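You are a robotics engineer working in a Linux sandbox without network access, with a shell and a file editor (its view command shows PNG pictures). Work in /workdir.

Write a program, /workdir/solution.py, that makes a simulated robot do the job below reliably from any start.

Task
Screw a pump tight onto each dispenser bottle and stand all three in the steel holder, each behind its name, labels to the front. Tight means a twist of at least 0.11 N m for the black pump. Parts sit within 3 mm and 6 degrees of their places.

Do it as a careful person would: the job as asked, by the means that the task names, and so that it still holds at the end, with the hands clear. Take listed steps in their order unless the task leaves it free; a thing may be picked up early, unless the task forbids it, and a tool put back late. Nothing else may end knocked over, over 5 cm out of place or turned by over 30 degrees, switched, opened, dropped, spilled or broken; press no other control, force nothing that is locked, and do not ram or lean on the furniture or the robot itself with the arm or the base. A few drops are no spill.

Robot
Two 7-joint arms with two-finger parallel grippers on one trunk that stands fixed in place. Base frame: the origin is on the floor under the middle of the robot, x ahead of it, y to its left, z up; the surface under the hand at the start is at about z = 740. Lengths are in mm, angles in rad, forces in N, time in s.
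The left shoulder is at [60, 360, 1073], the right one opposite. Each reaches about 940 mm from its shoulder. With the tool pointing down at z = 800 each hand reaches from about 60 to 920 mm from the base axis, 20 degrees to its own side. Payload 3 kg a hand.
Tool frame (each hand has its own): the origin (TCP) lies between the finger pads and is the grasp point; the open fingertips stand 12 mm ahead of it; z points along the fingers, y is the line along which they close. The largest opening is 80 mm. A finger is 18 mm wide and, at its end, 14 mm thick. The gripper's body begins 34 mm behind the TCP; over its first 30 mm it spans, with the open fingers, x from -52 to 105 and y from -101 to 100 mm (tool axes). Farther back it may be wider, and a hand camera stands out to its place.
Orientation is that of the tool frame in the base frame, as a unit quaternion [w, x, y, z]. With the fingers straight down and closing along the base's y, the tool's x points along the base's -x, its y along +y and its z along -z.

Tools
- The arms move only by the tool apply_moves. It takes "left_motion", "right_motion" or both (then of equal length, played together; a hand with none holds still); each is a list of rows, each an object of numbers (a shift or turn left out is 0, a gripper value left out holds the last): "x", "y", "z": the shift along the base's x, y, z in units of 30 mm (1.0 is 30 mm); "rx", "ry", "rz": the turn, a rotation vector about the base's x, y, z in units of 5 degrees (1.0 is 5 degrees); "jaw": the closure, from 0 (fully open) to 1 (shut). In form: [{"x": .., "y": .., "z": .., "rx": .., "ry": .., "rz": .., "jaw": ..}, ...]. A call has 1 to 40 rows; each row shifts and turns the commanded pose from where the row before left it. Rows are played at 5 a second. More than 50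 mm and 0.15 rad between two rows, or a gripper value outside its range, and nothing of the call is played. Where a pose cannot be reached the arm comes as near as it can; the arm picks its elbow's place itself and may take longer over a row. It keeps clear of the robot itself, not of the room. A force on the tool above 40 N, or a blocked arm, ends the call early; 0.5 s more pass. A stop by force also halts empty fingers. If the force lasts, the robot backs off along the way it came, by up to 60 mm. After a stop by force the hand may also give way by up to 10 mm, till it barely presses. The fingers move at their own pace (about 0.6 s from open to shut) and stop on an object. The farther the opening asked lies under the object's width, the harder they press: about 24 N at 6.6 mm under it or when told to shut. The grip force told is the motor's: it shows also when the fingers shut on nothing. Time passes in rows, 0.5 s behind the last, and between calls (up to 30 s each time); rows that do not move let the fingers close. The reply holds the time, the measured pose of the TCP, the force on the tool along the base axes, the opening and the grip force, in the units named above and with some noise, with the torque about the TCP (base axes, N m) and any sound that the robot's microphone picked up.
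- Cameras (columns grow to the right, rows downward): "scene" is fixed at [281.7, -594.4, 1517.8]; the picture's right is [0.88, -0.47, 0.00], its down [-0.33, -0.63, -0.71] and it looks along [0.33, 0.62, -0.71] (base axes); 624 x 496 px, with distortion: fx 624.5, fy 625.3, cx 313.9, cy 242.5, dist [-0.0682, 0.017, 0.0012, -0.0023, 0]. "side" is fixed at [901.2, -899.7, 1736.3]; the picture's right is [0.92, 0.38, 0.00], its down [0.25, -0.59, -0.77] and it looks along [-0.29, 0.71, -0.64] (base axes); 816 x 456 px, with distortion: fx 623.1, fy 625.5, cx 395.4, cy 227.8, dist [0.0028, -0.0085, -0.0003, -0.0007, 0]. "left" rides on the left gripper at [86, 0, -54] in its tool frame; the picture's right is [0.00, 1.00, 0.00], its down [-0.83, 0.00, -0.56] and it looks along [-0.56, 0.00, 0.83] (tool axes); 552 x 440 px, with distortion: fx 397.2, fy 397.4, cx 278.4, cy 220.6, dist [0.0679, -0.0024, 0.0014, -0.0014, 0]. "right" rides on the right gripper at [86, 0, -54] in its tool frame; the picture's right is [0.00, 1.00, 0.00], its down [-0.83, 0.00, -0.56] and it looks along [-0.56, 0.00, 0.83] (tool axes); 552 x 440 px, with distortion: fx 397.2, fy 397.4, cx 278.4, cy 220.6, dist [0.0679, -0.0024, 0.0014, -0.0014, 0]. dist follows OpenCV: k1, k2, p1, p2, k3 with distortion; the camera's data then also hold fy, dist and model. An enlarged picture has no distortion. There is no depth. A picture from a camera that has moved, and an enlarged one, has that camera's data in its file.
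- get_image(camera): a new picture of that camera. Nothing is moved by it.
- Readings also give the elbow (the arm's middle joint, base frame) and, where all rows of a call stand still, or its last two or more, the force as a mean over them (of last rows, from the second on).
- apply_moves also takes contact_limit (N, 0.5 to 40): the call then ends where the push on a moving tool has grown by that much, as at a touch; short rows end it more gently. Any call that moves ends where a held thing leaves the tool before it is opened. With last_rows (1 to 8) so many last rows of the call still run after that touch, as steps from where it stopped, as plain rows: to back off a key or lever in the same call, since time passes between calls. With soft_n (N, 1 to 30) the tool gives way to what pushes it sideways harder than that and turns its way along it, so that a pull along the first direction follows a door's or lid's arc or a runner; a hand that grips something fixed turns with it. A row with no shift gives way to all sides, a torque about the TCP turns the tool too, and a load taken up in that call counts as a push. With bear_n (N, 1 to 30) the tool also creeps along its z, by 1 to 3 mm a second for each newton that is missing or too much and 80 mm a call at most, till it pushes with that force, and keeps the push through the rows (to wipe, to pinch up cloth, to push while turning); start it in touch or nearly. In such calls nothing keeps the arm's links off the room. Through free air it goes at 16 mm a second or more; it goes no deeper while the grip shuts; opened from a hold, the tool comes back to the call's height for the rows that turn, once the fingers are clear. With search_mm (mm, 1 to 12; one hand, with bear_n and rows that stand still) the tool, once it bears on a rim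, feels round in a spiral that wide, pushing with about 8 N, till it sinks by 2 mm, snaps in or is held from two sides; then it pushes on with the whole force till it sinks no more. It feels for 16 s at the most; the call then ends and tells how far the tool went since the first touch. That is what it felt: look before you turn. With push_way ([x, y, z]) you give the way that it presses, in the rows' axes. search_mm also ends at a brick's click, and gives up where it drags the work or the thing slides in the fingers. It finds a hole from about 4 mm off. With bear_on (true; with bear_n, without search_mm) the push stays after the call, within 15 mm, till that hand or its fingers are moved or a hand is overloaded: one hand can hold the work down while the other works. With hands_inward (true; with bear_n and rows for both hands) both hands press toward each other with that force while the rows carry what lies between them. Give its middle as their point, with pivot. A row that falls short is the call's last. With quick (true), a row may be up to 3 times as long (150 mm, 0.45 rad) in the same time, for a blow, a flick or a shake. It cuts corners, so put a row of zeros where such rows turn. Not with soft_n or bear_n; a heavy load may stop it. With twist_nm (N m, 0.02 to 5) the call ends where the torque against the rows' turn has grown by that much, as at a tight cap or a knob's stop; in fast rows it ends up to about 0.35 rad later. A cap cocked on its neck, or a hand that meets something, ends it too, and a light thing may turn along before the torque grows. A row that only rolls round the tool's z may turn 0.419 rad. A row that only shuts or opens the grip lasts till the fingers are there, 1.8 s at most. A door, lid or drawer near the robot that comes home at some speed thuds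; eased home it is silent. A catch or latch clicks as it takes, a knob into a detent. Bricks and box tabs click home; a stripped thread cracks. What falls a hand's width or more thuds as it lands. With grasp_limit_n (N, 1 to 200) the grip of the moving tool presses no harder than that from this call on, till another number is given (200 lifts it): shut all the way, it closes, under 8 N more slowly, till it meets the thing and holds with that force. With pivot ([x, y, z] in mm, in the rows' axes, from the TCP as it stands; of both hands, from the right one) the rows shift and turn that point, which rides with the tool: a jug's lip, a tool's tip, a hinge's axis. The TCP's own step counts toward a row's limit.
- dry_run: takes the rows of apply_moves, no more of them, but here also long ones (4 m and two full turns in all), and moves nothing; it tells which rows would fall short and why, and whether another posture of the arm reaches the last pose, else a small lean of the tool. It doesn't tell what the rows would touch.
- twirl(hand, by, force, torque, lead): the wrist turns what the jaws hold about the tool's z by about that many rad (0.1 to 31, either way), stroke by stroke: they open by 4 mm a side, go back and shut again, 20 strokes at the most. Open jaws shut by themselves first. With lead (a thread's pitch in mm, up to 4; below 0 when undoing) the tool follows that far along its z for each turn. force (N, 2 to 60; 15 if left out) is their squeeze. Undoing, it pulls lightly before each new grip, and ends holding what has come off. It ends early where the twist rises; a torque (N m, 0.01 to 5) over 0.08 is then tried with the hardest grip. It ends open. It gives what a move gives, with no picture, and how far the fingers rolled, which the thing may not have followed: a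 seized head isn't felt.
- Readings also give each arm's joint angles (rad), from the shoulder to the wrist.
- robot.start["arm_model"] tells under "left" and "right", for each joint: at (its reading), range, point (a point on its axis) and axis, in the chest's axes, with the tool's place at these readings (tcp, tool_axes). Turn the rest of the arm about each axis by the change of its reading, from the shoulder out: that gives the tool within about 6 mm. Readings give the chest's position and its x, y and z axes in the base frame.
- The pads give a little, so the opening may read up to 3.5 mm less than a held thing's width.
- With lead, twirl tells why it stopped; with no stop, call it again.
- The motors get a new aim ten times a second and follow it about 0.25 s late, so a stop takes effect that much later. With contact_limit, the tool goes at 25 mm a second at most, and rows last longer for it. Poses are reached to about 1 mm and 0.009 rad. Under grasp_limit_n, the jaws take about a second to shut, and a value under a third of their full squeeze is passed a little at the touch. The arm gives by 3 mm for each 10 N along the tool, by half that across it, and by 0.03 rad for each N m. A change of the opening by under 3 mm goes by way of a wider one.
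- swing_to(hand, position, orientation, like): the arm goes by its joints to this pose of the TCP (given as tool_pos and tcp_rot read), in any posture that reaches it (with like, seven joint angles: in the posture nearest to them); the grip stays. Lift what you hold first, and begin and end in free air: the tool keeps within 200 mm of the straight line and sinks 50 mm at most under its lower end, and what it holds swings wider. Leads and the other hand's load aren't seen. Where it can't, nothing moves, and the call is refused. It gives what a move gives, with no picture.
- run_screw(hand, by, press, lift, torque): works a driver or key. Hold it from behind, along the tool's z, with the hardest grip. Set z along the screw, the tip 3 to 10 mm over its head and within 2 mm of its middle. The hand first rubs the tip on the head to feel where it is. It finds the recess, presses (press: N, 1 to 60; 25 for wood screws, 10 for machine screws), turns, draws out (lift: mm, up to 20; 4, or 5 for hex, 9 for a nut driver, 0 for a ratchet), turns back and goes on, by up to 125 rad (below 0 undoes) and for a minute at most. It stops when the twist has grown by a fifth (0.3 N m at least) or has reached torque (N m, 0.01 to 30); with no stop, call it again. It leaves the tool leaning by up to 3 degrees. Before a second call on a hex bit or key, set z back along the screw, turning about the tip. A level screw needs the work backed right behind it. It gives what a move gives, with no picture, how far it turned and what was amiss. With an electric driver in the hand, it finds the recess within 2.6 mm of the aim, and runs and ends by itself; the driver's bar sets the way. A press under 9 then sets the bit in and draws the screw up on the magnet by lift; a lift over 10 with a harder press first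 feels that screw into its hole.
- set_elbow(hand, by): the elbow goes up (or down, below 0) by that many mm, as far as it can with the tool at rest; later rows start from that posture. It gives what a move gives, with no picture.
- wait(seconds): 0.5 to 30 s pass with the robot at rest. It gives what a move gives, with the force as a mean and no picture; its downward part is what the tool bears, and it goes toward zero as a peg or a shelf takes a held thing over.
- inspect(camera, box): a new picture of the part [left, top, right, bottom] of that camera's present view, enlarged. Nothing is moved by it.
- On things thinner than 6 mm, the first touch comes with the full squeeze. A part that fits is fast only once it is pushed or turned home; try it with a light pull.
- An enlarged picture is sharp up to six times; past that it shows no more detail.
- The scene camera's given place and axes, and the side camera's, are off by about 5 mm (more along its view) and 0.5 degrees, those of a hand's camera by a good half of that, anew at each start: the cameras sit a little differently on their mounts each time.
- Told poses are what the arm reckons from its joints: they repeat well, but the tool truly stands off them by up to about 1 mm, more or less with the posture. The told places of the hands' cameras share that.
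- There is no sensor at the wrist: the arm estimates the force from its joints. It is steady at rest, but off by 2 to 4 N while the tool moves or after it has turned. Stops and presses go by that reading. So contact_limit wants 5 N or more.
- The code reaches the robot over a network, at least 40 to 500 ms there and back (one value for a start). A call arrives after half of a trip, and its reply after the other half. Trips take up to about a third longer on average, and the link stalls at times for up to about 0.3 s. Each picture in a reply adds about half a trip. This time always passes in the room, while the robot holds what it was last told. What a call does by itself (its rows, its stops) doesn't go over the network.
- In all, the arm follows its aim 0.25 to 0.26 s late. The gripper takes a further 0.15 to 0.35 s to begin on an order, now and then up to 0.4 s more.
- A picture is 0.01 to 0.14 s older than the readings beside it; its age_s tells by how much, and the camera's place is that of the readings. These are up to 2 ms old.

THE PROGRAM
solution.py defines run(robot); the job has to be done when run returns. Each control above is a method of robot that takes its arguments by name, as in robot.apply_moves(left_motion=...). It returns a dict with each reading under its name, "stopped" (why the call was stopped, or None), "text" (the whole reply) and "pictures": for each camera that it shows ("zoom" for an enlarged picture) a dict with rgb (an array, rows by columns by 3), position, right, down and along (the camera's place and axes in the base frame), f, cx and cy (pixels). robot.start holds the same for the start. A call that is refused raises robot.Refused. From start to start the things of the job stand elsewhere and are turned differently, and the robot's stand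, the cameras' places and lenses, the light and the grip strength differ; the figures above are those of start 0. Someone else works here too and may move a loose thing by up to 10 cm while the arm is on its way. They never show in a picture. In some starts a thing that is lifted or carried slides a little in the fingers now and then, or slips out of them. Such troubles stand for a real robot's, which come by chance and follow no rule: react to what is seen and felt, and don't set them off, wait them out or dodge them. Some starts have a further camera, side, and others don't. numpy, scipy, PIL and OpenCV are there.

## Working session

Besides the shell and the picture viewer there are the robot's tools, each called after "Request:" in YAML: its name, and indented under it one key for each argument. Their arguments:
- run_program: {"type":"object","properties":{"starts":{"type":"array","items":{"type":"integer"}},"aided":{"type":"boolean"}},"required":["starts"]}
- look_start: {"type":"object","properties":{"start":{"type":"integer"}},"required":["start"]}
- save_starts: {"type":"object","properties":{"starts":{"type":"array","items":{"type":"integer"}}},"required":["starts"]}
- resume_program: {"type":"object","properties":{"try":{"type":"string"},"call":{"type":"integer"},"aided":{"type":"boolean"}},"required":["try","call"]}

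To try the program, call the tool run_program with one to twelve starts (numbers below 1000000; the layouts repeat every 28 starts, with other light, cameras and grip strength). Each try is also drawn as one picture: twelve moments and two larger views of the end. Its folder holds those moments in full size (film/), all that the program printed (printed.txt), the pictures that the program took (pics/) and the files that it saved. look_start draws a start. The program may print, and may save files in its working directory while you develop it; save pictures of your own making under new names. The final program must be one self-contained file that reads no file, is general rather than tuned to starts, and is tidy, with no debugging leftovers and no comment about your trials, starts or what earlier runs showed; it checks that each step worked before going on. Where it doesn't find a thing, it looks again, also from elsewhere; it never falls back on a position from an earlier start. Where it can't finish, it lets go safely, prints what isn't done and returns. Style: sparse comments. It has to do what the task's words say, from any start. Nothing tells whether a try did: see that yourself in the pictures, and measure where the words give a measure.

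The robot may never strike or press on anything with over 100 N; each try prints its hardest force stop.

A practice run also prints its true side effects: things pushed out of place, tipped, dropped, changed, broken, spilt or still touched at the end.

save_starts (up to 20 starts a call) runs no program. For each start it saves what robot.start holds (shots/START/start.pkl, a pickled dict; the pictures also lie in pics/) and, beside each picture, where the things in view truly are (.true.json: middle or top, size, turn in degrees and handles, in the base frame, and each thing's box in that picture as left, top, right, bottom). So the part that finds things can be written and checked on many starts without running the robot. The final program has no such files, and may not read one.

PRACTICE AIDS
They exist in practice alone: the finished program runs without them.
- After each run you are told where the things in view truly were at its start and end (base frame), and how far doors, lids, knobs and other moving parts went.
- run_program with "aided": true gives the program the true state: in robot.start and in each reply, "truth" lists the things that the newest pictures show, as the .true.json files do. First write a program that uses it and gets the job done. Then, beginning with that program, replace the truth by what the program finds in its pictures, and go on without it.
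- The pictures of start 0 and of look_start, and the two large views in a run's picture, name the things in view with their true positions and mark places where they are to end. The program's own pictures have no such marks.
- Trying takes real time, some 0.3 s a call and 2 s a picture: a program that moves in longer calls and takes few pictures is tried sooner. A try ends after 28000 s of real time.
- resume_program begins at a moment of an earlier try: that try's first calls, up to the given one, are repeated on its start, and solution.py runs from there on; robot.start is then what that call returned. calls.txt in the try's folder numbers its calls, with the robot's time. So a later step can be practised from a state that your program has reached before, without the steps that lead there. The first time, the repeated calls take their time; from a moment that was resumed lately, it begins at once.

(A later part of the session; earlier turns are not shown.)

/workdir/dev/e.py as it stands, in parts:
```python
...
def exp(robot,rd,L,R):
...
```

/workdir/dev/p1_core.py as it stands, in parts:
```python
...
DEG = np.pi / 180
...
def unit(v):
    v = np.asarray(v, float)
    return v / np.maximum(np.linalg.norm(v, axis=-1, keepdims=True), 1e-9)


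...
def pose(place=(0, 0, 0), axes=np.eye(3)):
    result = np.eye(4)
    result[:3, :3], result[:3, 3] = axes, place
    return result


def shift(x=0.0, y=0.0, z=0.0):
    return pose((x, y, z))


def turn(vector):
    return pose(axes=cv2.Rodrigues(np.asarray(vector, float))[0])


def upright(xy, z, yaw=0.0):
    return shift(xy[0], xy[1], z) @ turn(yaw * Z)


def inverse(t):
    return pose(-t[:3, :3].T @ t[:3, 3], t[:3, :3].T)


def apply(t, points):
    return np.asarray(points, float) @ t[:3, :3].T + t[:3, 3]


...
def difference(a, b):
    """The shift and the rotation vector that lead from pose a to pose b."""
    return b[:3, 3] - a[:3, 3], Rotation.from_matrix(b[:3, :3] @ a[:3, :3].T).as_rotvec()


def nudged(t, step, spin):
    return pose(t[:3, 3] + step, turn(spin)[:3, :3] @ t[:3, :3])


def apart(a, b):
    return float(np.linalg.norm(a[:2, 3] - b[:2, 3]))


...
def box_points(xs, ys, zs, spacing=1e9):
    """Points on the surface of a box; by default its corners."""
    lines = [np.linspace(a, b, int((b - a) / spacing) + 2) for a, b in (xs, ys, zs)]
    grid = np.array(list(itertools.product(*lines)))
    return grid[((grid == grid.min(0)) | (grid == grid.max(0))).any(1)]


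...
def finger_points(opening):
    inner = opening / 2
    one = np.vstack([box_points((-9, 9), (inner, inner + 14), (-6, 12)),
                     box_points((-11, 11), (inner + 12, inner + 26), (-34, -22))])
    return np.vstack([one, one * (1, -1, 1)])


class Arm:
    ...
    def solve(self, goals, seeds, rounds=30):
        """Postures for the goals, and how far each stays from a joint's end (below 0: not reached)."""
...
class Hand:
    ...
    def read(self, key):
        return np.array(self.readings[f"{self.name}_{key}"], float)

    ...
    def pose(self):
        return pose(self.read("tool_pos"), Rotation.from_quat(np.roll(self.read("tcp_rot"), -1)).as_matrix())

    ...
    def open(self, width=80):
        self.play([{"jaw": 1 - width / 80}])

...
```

View /workdir/dev/m.jpg

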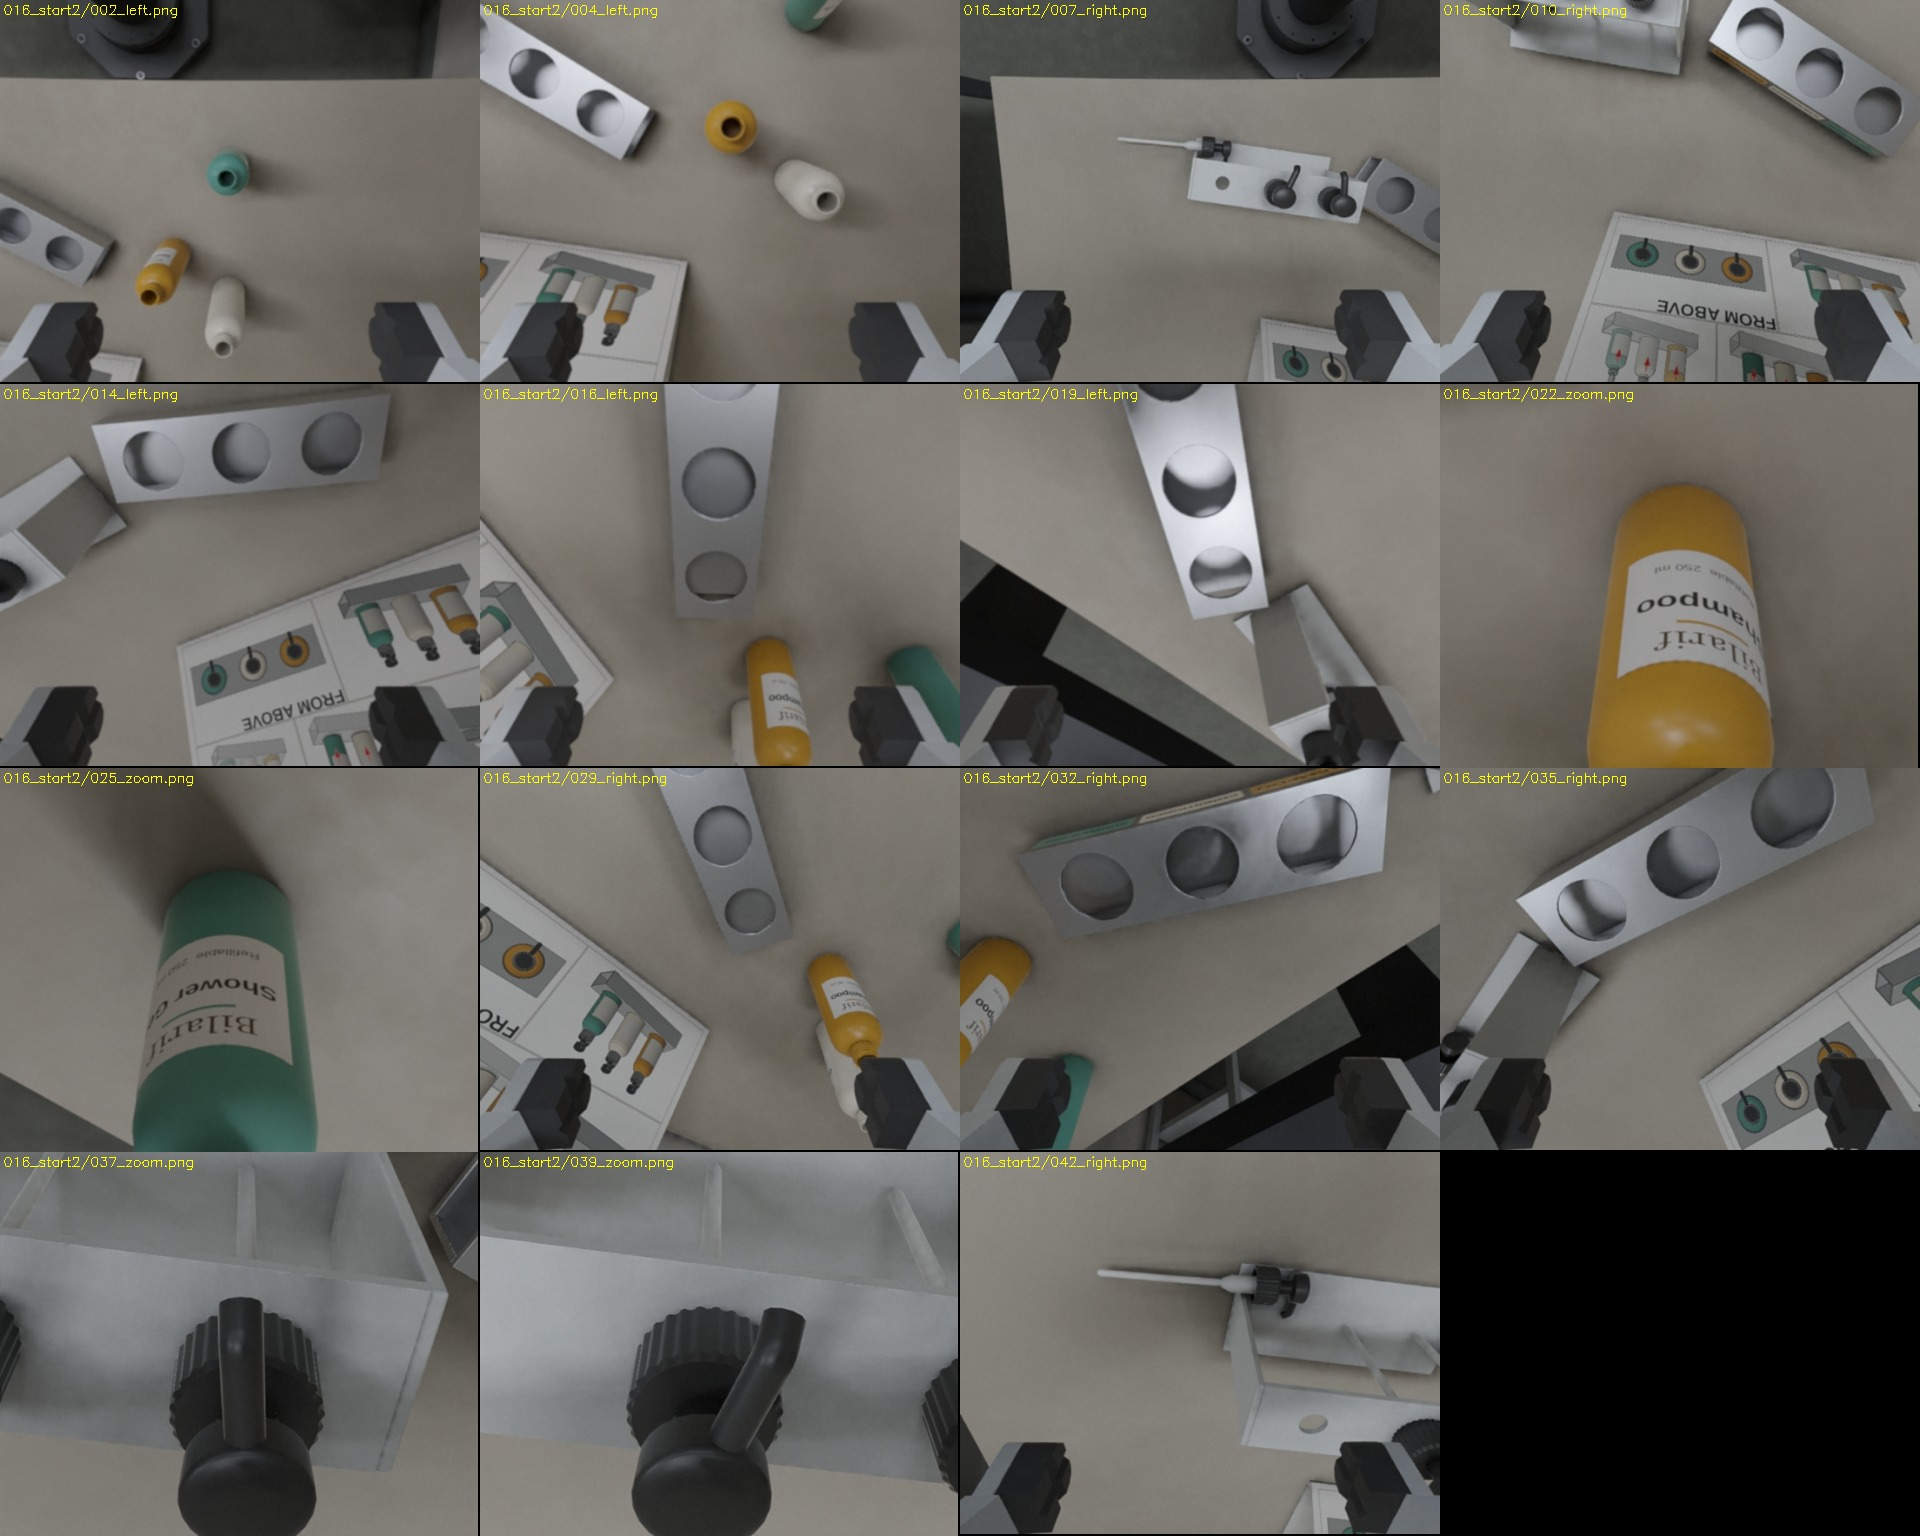

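```bash
cd /workdir; cat > dev/p3_view.py <<'E'

# ---------------------------------------------------------------- pictures

class View:
    """A picture from a hand's camera, in logarithmic colours, with the fingers blanked out."""

    def __init__(self, picture, hand):
        self.hand, self.tool = hand, hand.pose
        self.focal = np.array([picture["f"], picture.get("fy", picture["f"])])
        self.centre = np.array([picture["cx"], picture["cy"]])
        self.lens = picture.get("dist", np.zeros(5))
        axes = np.column_stack([picture[key] for key in ("right", "down", "along")])
        self.told = pose(picture["position"], Rotation.from_matrix(axes).as_matrix())
        self.image = np.log(cv2.GaussianBlur(np.float32(picture["rgb"]), (0, 0), 0.8) + 12)
        hidden = np.zeros(self.image.shape[:2], np.uint8)
        for finger in np.split(finger_points(hand.opening), 2):
            grown = (finger[:, None] + box_points((-3, 3), (-3, 3), (-3, 3))).reshape(-1, 3)
            cv2.fillConvexPoly(hidden, cv2.convexHull(np.int32(self.project(apply(self.tool, grown)))), 1)
        self.image[hidden > 0] = np.nan

    @property
    def camera(self):
        return self.told @ self.hand.mount

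    def project(self, points, camera=None):
        local = apply(inverse(self.camera if camera is None else camera), points)
        flat = np.clip(local[..., :2] / np.maximum(local[..., 2:], 1), -2, 2)
        x, y = flat[..., 0], flat[..., 1]
        k1, k2, p1, p2, k3 = self.lens
        r2 = np.minimum(x * x + y * y, 1.2)
        gain = 1 + r2 * (k1 + r2 * (k2 + r2 * k3))
        bent = np.stack([x * gain + 2 * p1 * x * y + p2 * (r2 + 2 * x * x),
                         y * gain + 2 * p2 * x * y + p1 * (r2 + 2 * y * y)], -1)
        return bent * self.focal + self.centre

    def scale(self, point):
        """Pixels to the mm at a point."""
        return self.focal[0] / max(apply(inverse(self.camera), point)[2], 30)

    def pixels(self, where):
        where = np.float32(where)
        found = cv2.remap(self.image, where.reshape(len(where), -1, 2), None, cv2.INTER_LINEAR,
                          borderMode=cv2.BORDER_CONSTANT, borderValue=(np.nan,) * 3)
        return found.reshape(*where.shape[:-1], 3)

    def colours(self, points):
        return self.pixels(self.project(points))

E
cat > dev/lib.py <<'E'
import pickle,glob,os,sys,time
for f in sorted(glob.glob('/workdir/dev/p[0-9]_*.py')): exec(compile(open(f).read(),f,'exec'))
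np.set_printoptions(precision=2,suppress=True,linewidth=200)
class FH:
    def __init__(s,n): s.name=n; s.mount=np.eye(4)
def load(d):
    data,truth=pickle.load(open(f'{d}/data.pkl','rb')); H={n:FH(n) for n in('left','right')}; V=[]
    for tag,n,pic,P,w in data:
        H[n].pose,H[n].opening=P,w; v=View(pic,H[n]); v.tag=tag; V.append(v)
    return V,truth,H
def img(a): return np.ascontiguousarray(np.clip(np.nan_to_num(np.exp(a)-12),0,255).astype('u1')[...,::-1])
def tt(truth,n): return [t for t in truth if n in t['name']]
def plane(v,Tm,xs,ys,res,grid=10):
    a,b=np.meshgrid(np.arange(*xs,res),np.arange(*ys,res)); im=img(v.colours(apply(Tm,np.stack([a,b,0*a],-1)))); o=im.copy()
    if grid:
        for g in range(xs[0],xs[1],grid): x=int((g-xs[0])/res); cv2.line(o,(x,0),(x,2000),(0,255,255),1); cv2.putText(im,str(g),(x,10),0,.33,(0,0,255))
        for g in range(ys[0],ys[1],grid): x=int((g-ys[0])/res); cv2.line(o,(0,x),(2000,x),(0,255,255),1); cv2.putText(im,str(g),(0,x),0,.33,(0,0,255))
    return cv2.addWeighted(im,.8,o,.2,0)
def tile(ims,W=1900,out='/workdir/dev/m.jpg'):
    rows=[[]]
    for i in ims:
        if sum(j.shape[1] for j in rows[-1])+i.shape[1]>W: rows.append([])
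        rows[-1].append(i)
    R=[]
    W=max(sum(j.shape[1] for j in r) for r in rows)
    for r in rows:
        c=np.zeros((max(i.shape[0] for i in r),W,3),'u1'); x=0
        for i in r: c[:i.shape[0],x:x+i.shape[1]]=i; x+=i.shape[1]
        R.append(c)
    cv2.imwrite(out,np.vstack(R),[cv2.IMWRITE_JPEG_QUALITY,92])
E
cat > dev/g1.py <<'E'
exec(open('/workdir/dev/lib.py').read())
h=FH('x'); h.pose=shift(0,0,5000); h.opening=80
def V(n):
    p=pickle.load(open(f'runs/004_start0/{n}.pkl','rb')); v=View(p,h); v.image=np.log(np.float32(p['rgb'])*1.2+12); return v
ims=[]
# lying pump: plane through its axis
v=V('lyz')
def ground(v,uv,z):
    d=v.camera[:3,:3]@np.r_[(np.array(uv)-v.centre)/v.focal,1]; c=v.camera[:3,3]; return c+d*(z-c[2])/d[2]
s=552/621
tip=ground(v,(441*s,90*s),743); col=ground(v,(262*s,385*s),756); ax=unit(col-tip); lat=unit(np.cross(Z,ax))
ims.append(plane(v,pose(tip+125*ax,np.c_[ax,lat,np.cross(ax,lat)]),(-130,60),(-50,50),.2,10))
v=V('si_b'); d=unit((v.camera[:3,3]-[471,206,0])*[1,1,0]); 
ims.append(plane(v,pose((471,206,740),np.c_[np.cross(Z,d),-Z,d]),(-50,40),(-180,30),.42,10))
Vs,tr,H=load('runs/016_start2')
ims.append(plane(Vs[2],upright((466,-252),875,-98*DEG),(-120,120),(-50,50),.4,10))
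ims.append(plane(Vs[10],upright((531,8),785,59*DEG),(-140,140),(-50,50),.3,10))
v=V('leaf'); sl=np.arctan2(265,193)
ims.append(plane(v,upright((955,8),740,-90*DEG)@shift(y=-96)@turn(sl*X)@turn(np.pi*X),(-240,240),(-360,20),.7,20))
for v in Vs:
    if 'dispenser' in v.tag:
        t=tt(tr,v.tag)[0]; a,z=np.meshgrid(np.arange(-90,90,.5)*DEG+(t['yaw']-90)*DEG,np.arange(130,20,-.25))
        im=img(v.colours(np.stack([t['centre'][0]+26*np.cos(a),t['centre'][1]+26*np.sin(a),740+z],-1))); im[::40,::4]=255; im[::4,::60]=255; ims.append(im)
ims.append(plane(Vs[10],upright((531,8),740,59*DEG)@shift(y=-36)@turn(-np.pi/2*X),(-140,140),(-60,10),.3,10))
tile(ims)
E
python3 dev/g1.py
```

```text
(no output)
```

View /workdir/dev/m.jpg

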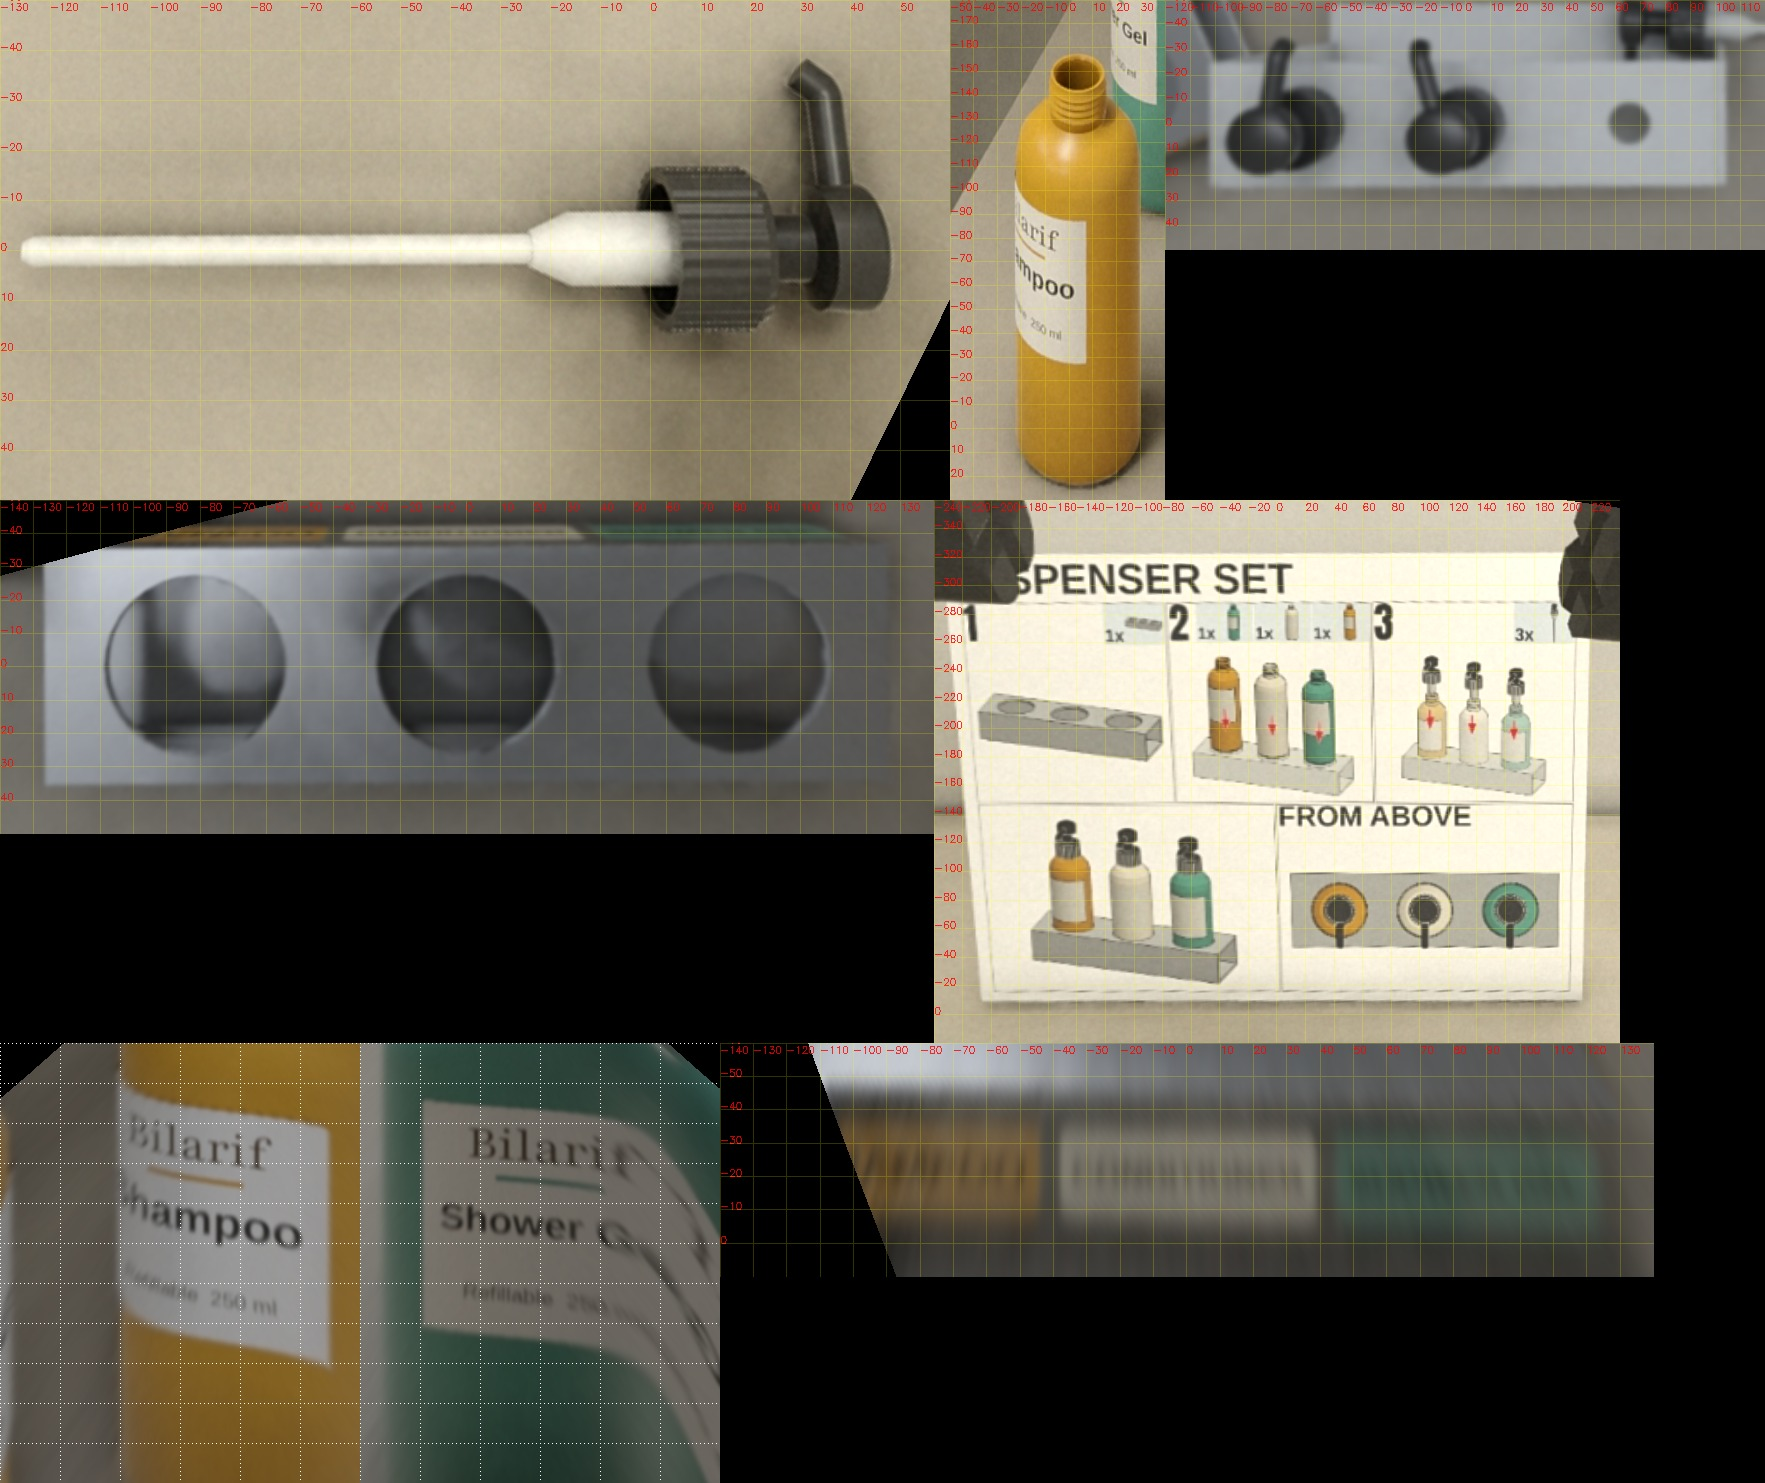

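```bash
cd /workdir; cat > dev/p2_shapes.py <<'E'

# ---------------------------------------------------------------- the parts
# Every part has z up and -y to its front (label, spout, names).  A pump's origin is the middle of
# its collar's lower edge, any other part's the middle of its foot.

KINDS = ("shampoo", "conditioner", "shower gel")
BOTTLE_RADIUS, BOTTLE_HEIGHT = 26.0, 152.0
TUBE_LENGTH, PUMP_HEIGHT = 125.0, 44.0
THREAD_START, THREAD_SEAT, THREAD_TURN = 143.3, 137.3, 4 * np.pi
HOLDER_HEIGHT, HOLDER_FLOOR, HOLDER_HOLES = 45.0, 2.0, (-82.0, 0.0, 82.0)
RACK_HEIGHT, RACK_HOLES = 135.0, (-65.0, 0.0, 65.0)
LEAFLET_SLOPE = 62 * DEG


def ring(radius, z=0.0, x=0.0, count=48):
    """Points and tangents of a level circle."""
    angle = np.arange(count) * 2 * np.pi / count
    out = np.column_stack([np.cos(angle), np.sin(angle), np.zeros(count)])
    return radius * out + (x, 0, z), np.cross(Z, out)


def line(a, b, spacing=5.0):
    a, b = np.array(a, float), np.array(b, float)
    points = np.linspace(a, b, int(np.linalg.norm(b - a) / spacing) + 2)[1:-1]
    return points, np.tile(unit(b - a), (len(points), 1))


def rectangle(x, y, z):
    corners = [(x, y, z), (-x, y, z), (-x, -y, z), (x, -y, z)]
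    return [line(corners[i - 1], corners[i]) for i in range(4)]


def lathed(*profile):
    return np.vstack([ring(radius, z)[0] for radius, z in profile])


def rod(a, b, radius):
    """A round bar in the y-z plane."""
    across = np.array([X, unit(np.cross(X, np.subtract(b, a)))])
    circle = ring(radius, count=16)[0][:, :2] @ across
    return np.vstack([circle + a, circle + b])


class Shape:
    """What a part shows: the outline of its convex pieces, and curves on it."""

    def __init__(self, pieces=(), curves=(), spacing=2.5):
        self.pieces, self.spacing = list(pieces), spacing
        self.points, self.tangents = (np.vstack([np.empty((0, 3))] + [c[i] for c in curves]) for i in (0, 1))

    def edges(self, view, place):
        """Points of the part that lie on edges in the view, and the edges' normals there."""
        hulls = []
        for piece in self.pieces:
            flat = view.project(apply(place, piece))
            order = cv2.convexHull(np.float32(flat), returnPoints=False)[:, 0]
            order = np.r_[order, order[0]]
            hulls.append((piece[order], flat[order], unit(np.diff(flat[order], axis=0))[:, ::-1] * (1, -1)))
        along = view.project(apply(place, self.points + self.tangents)) - view.project(apply(place, self.points))
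        points, normals = [self.points], [unit(along)[:, ::-1] * (1, -1)]
        for corners, flat, outward in hulls:
            run = np.r_[0, np.cumsum(np.linalg.norm(np.diff(corners, axis=0), axis=1))]
            marks = np.arange(self.spacing / 2, run[-1], self.spacing)
            samples = np.column_stack([np.interp(marks, run, c) for c in corners.T])
            seen = view.project(apply(place, samples))
            free = np.ones(len(samples), bool)
            for _, other, away in hulls:
                if other is not flat:
                    free &= (seen @ away.T - (other[:-1] * away).sum(1)).max(1) > 1.5
            points.append(samples[free])
            normals.append(outward[np.searchsorted(run, marks) - 1][free])
        return np.vstack(points), np.vstack(normals)


BODY = lathed((23, 0), (25.2, 1.2), (26, 4), (26, 118), (24.5, 125), (20, 131), (13, 135.5))
NECK = lathed((12, 135), (12, 152))
PUMP_TOP = [lathed((16, 0), (16, 20.5)), lathed((6.5, 21), (6.5, 32)), lathed((12.5, 32), (12.5, 42), (9, 44)),
            rod((0, -8, 38), (0, -30, 37), 3.9), rod((0, -29, 37.3), (0, -36, 32), 3.3)]
PUMP_TUBE = [lathed((3, -TUBE_LENGTH), (3, -26)), lathed((3.3, -26), (7.5, -18), (7.5, 0))]

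BOTTLE = Shape([BODY, NECK], [ring(10.3, BOTTLE_HEIGHT)])
MOUTH = Shape([], [ring(10.3, BOTTLE_HEIGHT, count=72)])
PUMP = Shape(PUMP_TOP + PUMP_TUBE, spacing=1.5)
PUMP_HEAD = Shape(PUMP_TOP, spacing=1.0)
DISPENSER = Shape([BODY, NECK] + [piece + THREAD_SEAT * Z for piece in PUMP_TOP], spacing=2.0)
HOLDER = Shape([], rectangle(128, 36, HOLDER_HEIGHT) + [ring(27, HOLDER_HEIGHT, x) for x in HOLDER_HOLES])
RACK = Shape([], rectangle(105, 25, RACK_HEIGHT) + rectangle(105, 45, 4))
LEAFLET_TOP = (300 * np.cos(LEAFLET_SLOPE), 300 * np.sin(LEAFLET_SLOPE))
LEAFLET = Shape([], [line((-210, 0, 3), (210, 0, 3))] + [line((x, 0, 3), (x, *LEAFLET_TOP)) for x in (-210, 210)])

E
python3 - <<'E'
s=open('/workdir/dev/p3_view.py').read()
s=s.replace("in logarithmic colours, with","with").replace("np.log(cv2.GaussianBlur(np.float32(picture[\"rgb\"]), (0, 0), 0.8) + 12)","cv2.GaussianBlur(np.float32(picture[\"rgb\"]), (0, 0), 0.8) + 6")
s+='''
    def edges_near(self, where, normals, reach):
        """How far along each normal the likeliest edge lies, and how clear it is (0 to 1; nan: unseen)."""
        stride = max(0.5, reach / 16)
        steps = np.arange(-np.ceil(reach / stride) - 3, np.ceil(reach / stride) + 4) * stride
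        across = where[:, None] + steps[:, None] * normals[:, None]
        aside = 2 * normals[:, None, ::-1] * (1, -1)
        strips = [self.pixels(across + k * aside) for k in (-1, 0, 1)]
        colour = sum(strips) / 3
        level = colour[:, 1:-1].mean(2) + 25
        slope = np.linalg.norm(colour[:, 2:] - colour[:, :-2], axis=2) / (2 * min(stride, 1)) / level
        slant = np.linalg.norm(strips[2] - strips[0], axis=2)[:, 1:-1] / 4 / level
        before, middle, after = slope[:, :-2], slope[:, 1:-1], slope[:, 2:]
        clear = middle ** 2 / (middle ** 2 + 6 * slant[:, 1:-1] ** 2 + 0.018 ** 2)
        clear = np.where((middle >= before) & (middle > after), clear, 0)
        merit = clear * np.nan_to_num(middle) ** 0.3 * np.exp(-(steps[2:-2] / reach) ** 2)
        best = np.arange(len(where)), merit.argmax(1)
        bend = np.maximum(2 * middle[best] - before[best] - after[best], 1e-6)
        offset = steps[2:-2][best[1]] + stride * np.clip((after[best] - before[best]) / (2 * bend), -1, 1)
        return np.nan_to_num(offset), np.where(np.isnan(middle[:, middle.shape[1] // 2]), np.nan, clear[best])


def freedom(shifts=(), spins=()):
    """The ways a pose may change in a fit, each as long as it is likely to be."""
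    return np.array([np.r_[s, 0, 0, 0] for s in shifts] + [np.r_[0, 0, 0, s] for s in spins])


SLIDING = freedom((20 * X, 20 * Y))
STANDING = freedom((20 * X, 20 * Y), (0.5 * Z,))
MOUNTING = freedom(3 * np.eye(3), 0.3 * DEG * np.eye(3))


def fit(shape, place, views, free, reaches=(6, 4, 2.5, 1.5, 1), calibrate=False):
    """Moves a part's pose until its edges lie on the pictures'; may also true up the cameras' mounts."""
    hands = list({view.hand.name: view.hand for view in views}.values()) if calibrate else []
    values = np.zeros(len(free) + 6 * len(hands))

    def unpack(v):
        mounts = {hand.name: nudged(np.eye(4), *np.split(part @ MOUNTING, 2))
                  for hand, part in zip(hands, v[len(free):].reshape(-1, 6))}
        cameras = [view.told @ mounts.get(view.hand.name, view.hand.mount) for view in views]
        return nudged(place, *np.split(v[:len(free)] @ free, 2)), cameras, mounts

    def misses(v, matches):
        now, cameras, _ = unpack(v)
        return np.concatenate([((view.project(apply(now, points), camera) - found) * normals).sum(1) / spread
                               for view, camera, (points, normals, found, spread) in zip(views, cameras, matches)])

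    for reach in reaches:
        now, _, mounts = unpack(values)
        for hand in hands:
            hand.mount = mounts[hand.name]
        matches, weights = [], []
        for view in views:
            points, normals = shape.edges(view, now)
            where = view.project(apply(now, points))
            span = max(reach * view.scale(apply(now, points.mean(0))), 1.5)
            offset, clear = view.edges_near(where, normals, span)
            matches.append((points, normals, where + offset[:, None] * normals, 0.4 * span))
            weights.append(np.nan_to_num(clear))
        miss = misses(values, matches)
        slopes = np.column_stack([(misses(values + 1e-3 * e, matches) - miss) / 1e-3 for e in np.eye(len(values))])
        step = np.zeros(len(values))
        for _ in range(6):
            weight = np.concatenate(weights) / (1 + (miss + slopes @ step) ** 2) ** 1.5 / 4
            step = -np.linalg.solve(slopes.T * weight @ slopes + np.eye(len(values)), slopes.T * weight @ miss + values)
        values += step
    now, _, mounts = unpack(values)
    for hand in hands:
        hand.mount = mounts[hand.name]
    return now


def support(shape, place, views, within=1.0):
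    """The share of a part's edges that the pictures show where they should be."""
    total, count, most = 0.0, 0, 1
    for view in views:
        points, normals = shape.edges(view, place)
        span = max(within * view.scale(apply(place, points.mean(0))), 1.2)
        offset, clear = view.edges_near(view.project(apply(place, points)), normals, 2 * span)
        total += np.nansum(clear * (np.abs(offset) < span))
        count += np.isfinite(clear).sum()
        most = max(most, len(points))
    return total / max(count, 0.6 * most)

'''
open('/workdir/dev/p3_view.py','w').write(s)
s=open('/workdir/dev/lib.py').read()
s=s.replace("np.nan_to_num(np.exp(a)-12)","np.nan_to_num(a-6)")
s+='''
def draw(v,items,k=1,crop=None):
    im=cv2.resize(img(v.image),None,fx=k,fy=k,interpolation=cv2.INTER_CUBIC); U=[]
    for shape,P in items:
        pts,n=shape.edges(v,P); uv=(v.project(apply(P,pts))+.5)*k-.5; U.append(uv)
        for u in uv: cv2.circle(im,tuple(np.int32(np.clip(u,-5000,5000)*16)),10,(0,0,255),-1,cv2.LINE_AA,4)
    if crop:
        U=np.vstack(U); a=np.maximum(U.min(0)-crop,0).astype(int); b=(U.max(0)+crop).astype(int); im=im[a[1]:b[1],a[0]:b[0]]
    return im
def tpose(t):
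    if 'pump' in t['name']: return upright(t['centre'],875,t['yaw']*DEG)@shift(y=11)
    if 'leaf' in t['name']: return upright(t['centre'],740,t['yaw']*DEG)@shift(y=-96)
    return upright(t['centre'],740,t['yaw']*DEG)
def err(a,b): s,r=difference(a,b); return np.r_[s,r/DEG]
def calib(V,tr):
    return fit(HOLDER,tpose(tt(tr,'holder')[0]),[v for v in V if v.tag in('holder','survey')],STANDING,(8,6,4,3,2,1.5,1,1),True)
'''
open('/workdir/dev/lib.py','w').write(s)
E
cat > dev/g2.py <<'E'
exec(open('/workdir/dev/lib.py').read())
ims=[]
for d in sorted(glob.glob('runs/016_*')):
    V,tr,H=load(d); t0=time.time(); P=calib(V,tr); P0=tpose(tt(tr,'holder')[0])
    print(d[9:],round(time.time()-t0,2),err(P0,P)[[0,1,5]],'L',err(np.eye(4),H['left'].mount),'R',err(np.eye(4),H['right'].mount))
    hv=[v for v in V if v.tag=='holder']
    print('   sup',np.array([support(HOLDER,P,[v]) for v in hv]),'single',np.array([apart(P,fit(HOLDER,P,[v],STANDING)) for v in hv]))
    o=''
    for v in V:
        if 'dispenser' in v.tag:
            P0=tpose(tt(tr,v.tag)[0]); P=fit(BOTTLE,P0,[v],SLIDING); o+=f' {v.tag[:4]}{err(P0,P)[:2].round(1)}{support(BOTTLE,P,[v]):.2f}'
            if d.endswith('t0'): ims.append(draw(v,[(BOTTLE,P)],1,15))
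        if v.tag=='pump':
            P0=min([tpose(t) for t in tt(tr,'pump')],key=lambda p:apart(p,v.tool)); P=fit(PUMP_HEAD,P0,[v],STANDING); o+=f' P{err(P0,P)[[0,1,5]].round(1)}{support(PUMP_HEAD,P,[v]):.2f}'
            if d.endswith('t0'): ims.append(draw(v,[(PUMP_HEAD,P)],1.5,15))
    print('  ',o)
    if d.endswith('t2'):
        for v in V[1:3]: ims.append(draw(v,[({'ste':HOLDER,'whi':RACK,'lea':LEAFLET,'bla':PUMP_HEAD}.get(t['name'][:3],BOTTLE),tpose(t)) for t in tr],1.6))
tile(ims)
E
python3 dev/g2.py
```

```text
start0 0.53 [-0.01 -0.36  0.3 ] L [-0.49 -0.72  3.08 -0.11 -0.04  0.07] R [ 0.37 -0.46  2.5   0.61  0.27 -0.08]
   sup [0.78 0.84 0.93 0.67 0.86 0.83] single [0.25 0.09 0.06 0.41 0.49 0.88]
    sham[-1.1  0.4]0.90 cond[-0.8 -0.3]0.96 show[-0.9  0.3]0.85 P[2.8 0.8 0.7]0.68 P[2.1 0.8 0.8]0.62
start13 0.42 [-1.   -0.15 -0.31] L [-0.02  4.27 -4.31  0.34 -0.14  0.15] R [-1.69  2.95 -6.6   0.13 -0.03 -0.03]
   sup [0.9  0.84 0.92 0.85 0.9  0.94] single [0.49 0.22 0.26 0.22 0.23 0.12]
    sham[-0.4 -1. ]0.81 cond[0.1 0.3]0.88 show[-0.2 -1.4]0.89 P[1.  0.5 0.4]0.74 P[1.3 0.7 0.3]0.71
start17 0.31 [0.41 1.09 0.53] L [-0.37  1.46 -2.91 -0.24  0.25 -0.37] R [-3.14 -0.47 -1.91  0.05  0.    0.13]
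   sup [0.82 0.88 0.95 0.8  0.82 0.86] single [0.28 0.04 0.11 0.18 0.05 0.09]
    sham[-0.   0.1]0.93 cond[-0.   0.5]0.92 show[0.4 0.2]0.87 P[ 1.5 -0.2 -0.1]0.70 P[1.9 0.7 0.4]0.74 P[1.9 0.6 0. ]0.71
start2 0.31 [-0.02 -0.   -0.16] L [ 1.59 -1.1  -0.98  0.05  0.14 -0.11] R [-0.57  2.06 -2.07  0.09  0.13 -0.07]
   sup [0.89 0.83 0.95 0.88 0.91 0.93] single [0.06 0.2  0.69 0.2  0.13 0.27]
    sham[ 0.4 -0.4]0.92 show[-0.7 -1.2]0.87 P[ 2.5  0.6 -0. ]0.72 P[ 1.7 -0.2 -0.2]0.71
start22 0.3 [0.09 0.08 0.17] L [ 0.11 -2.17 -1.53 -0.   -0.03  0.06] R [ 0.55  1.34 -4.49  0.27 -0.3  -0.02]
   sup [0.84 0.87 0.95 0.95 0.83 0.94] single [0.13 0.22 0.28 0.61 0.2  0.08]
    sham[ 0.5 -0.5]0.84 cond[-0.1 -0.3]0.87 P[ 2.   0.2 -0.6]0.73 P[ 1.5 -0.6  0.2]0.73
start23 0.31 [-0.24 -0.37 -0.33] L [-3.47  1.77  4.05  0.13 -0.12 -0.16] R [ 2.7  -1.17  1.14 -0.06  0.05  0.11]
   sup [0.91 0.86 0.96 0.85 0.39 0.76] single [0.11 0.02 0.12 0.09 0.08 0.08]
    sham[ 0.1 -1.5]0.94 cond[ 0.4 -0.4]0.91 show[-0.1 -0.9]0.92 P[ 1.6 -0.9  0.7]0.69 P[ 1.  -0.8 -0.1]0.68
start3 0.31 [ 0.39 -0.24  0.02] L [-1.84  1.65  0.58 -0.28  0.3  -0.27] R [-1.54  4.24 -2.4   0.13 -0.03  0.2 ]
   sup [0.81 0.39 0.95 0.87 0.94 0.92] single [1.17 2.28 0.4  0.25 0.23 0.44]
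    sham[-1.3  0.6]0.89 cond[-1.2  0.4]0.98 show[-0.4 -0.3]0.94 P[ 1.8  0.5 -0.1]0.74 P[ 2.7 -0.3 -0.2]0.75
start4 0.35 [ 0.47 -0.01 -0.14] L [ 4.02  1.37  0.38  0.05 -0.09  0.24] R [-1.33  0.24 -5.54 -0.18  0.22 -0.55]
   sup [0.92 0.89 0.96 0.82 0.83 0.92] single [0.29 0.59 0.21 0.37 0.18 0.2 ]
    sham[0.5 1.6]0.94 cond[ 0.6 -0.1]0.92 show[ 0.3 -0.3]0.83 P[ 2.1  0.4 -0.1]0.73 P[ 1.1  0.4 -0.1]0.72
start7 0.36 [0.08 0.17 0.47] L [-1.75  0.52 -8.31  0.23 -0.09 -0.1 ] R [ 1.95  1.98  3.08  0.06 -0.11  0.16]
   sup [0.84 0.86 0.97 0.81 0.84 0.92] single [0.24 0.18 0.2  0.41 0.65 0.27]
    sham[-0.2  0.6]0.94 cond[-0.9  0.4]0.91 show[-0.5  0.9]0.90 P[ 0.7 -0.6  0.3]0.71 P[ 0.4 -1.1  0.1]0.71
start9 0.35 [ 0.92 -0.1   0.25] L [ 1.72 -3.93 -3.42  0.11 -0.16  0.28] R [ 0.37  2.84 -0.22 -0.   -0.31 -0.03]
   sup [0.92 0.86 0.96 0.8  0.93 0.92] single [0.05 0.17 0.35 0.24 0.28 0.17]
    sham[0.3 0.2]0.89 cond[ 1.  -0.2]0.92 show[ 1.  -0.2]0.86 P[ 2.5 -0.9 -0.1]0.72 P[ 2.4 -0.5 -0.9]0.71
```

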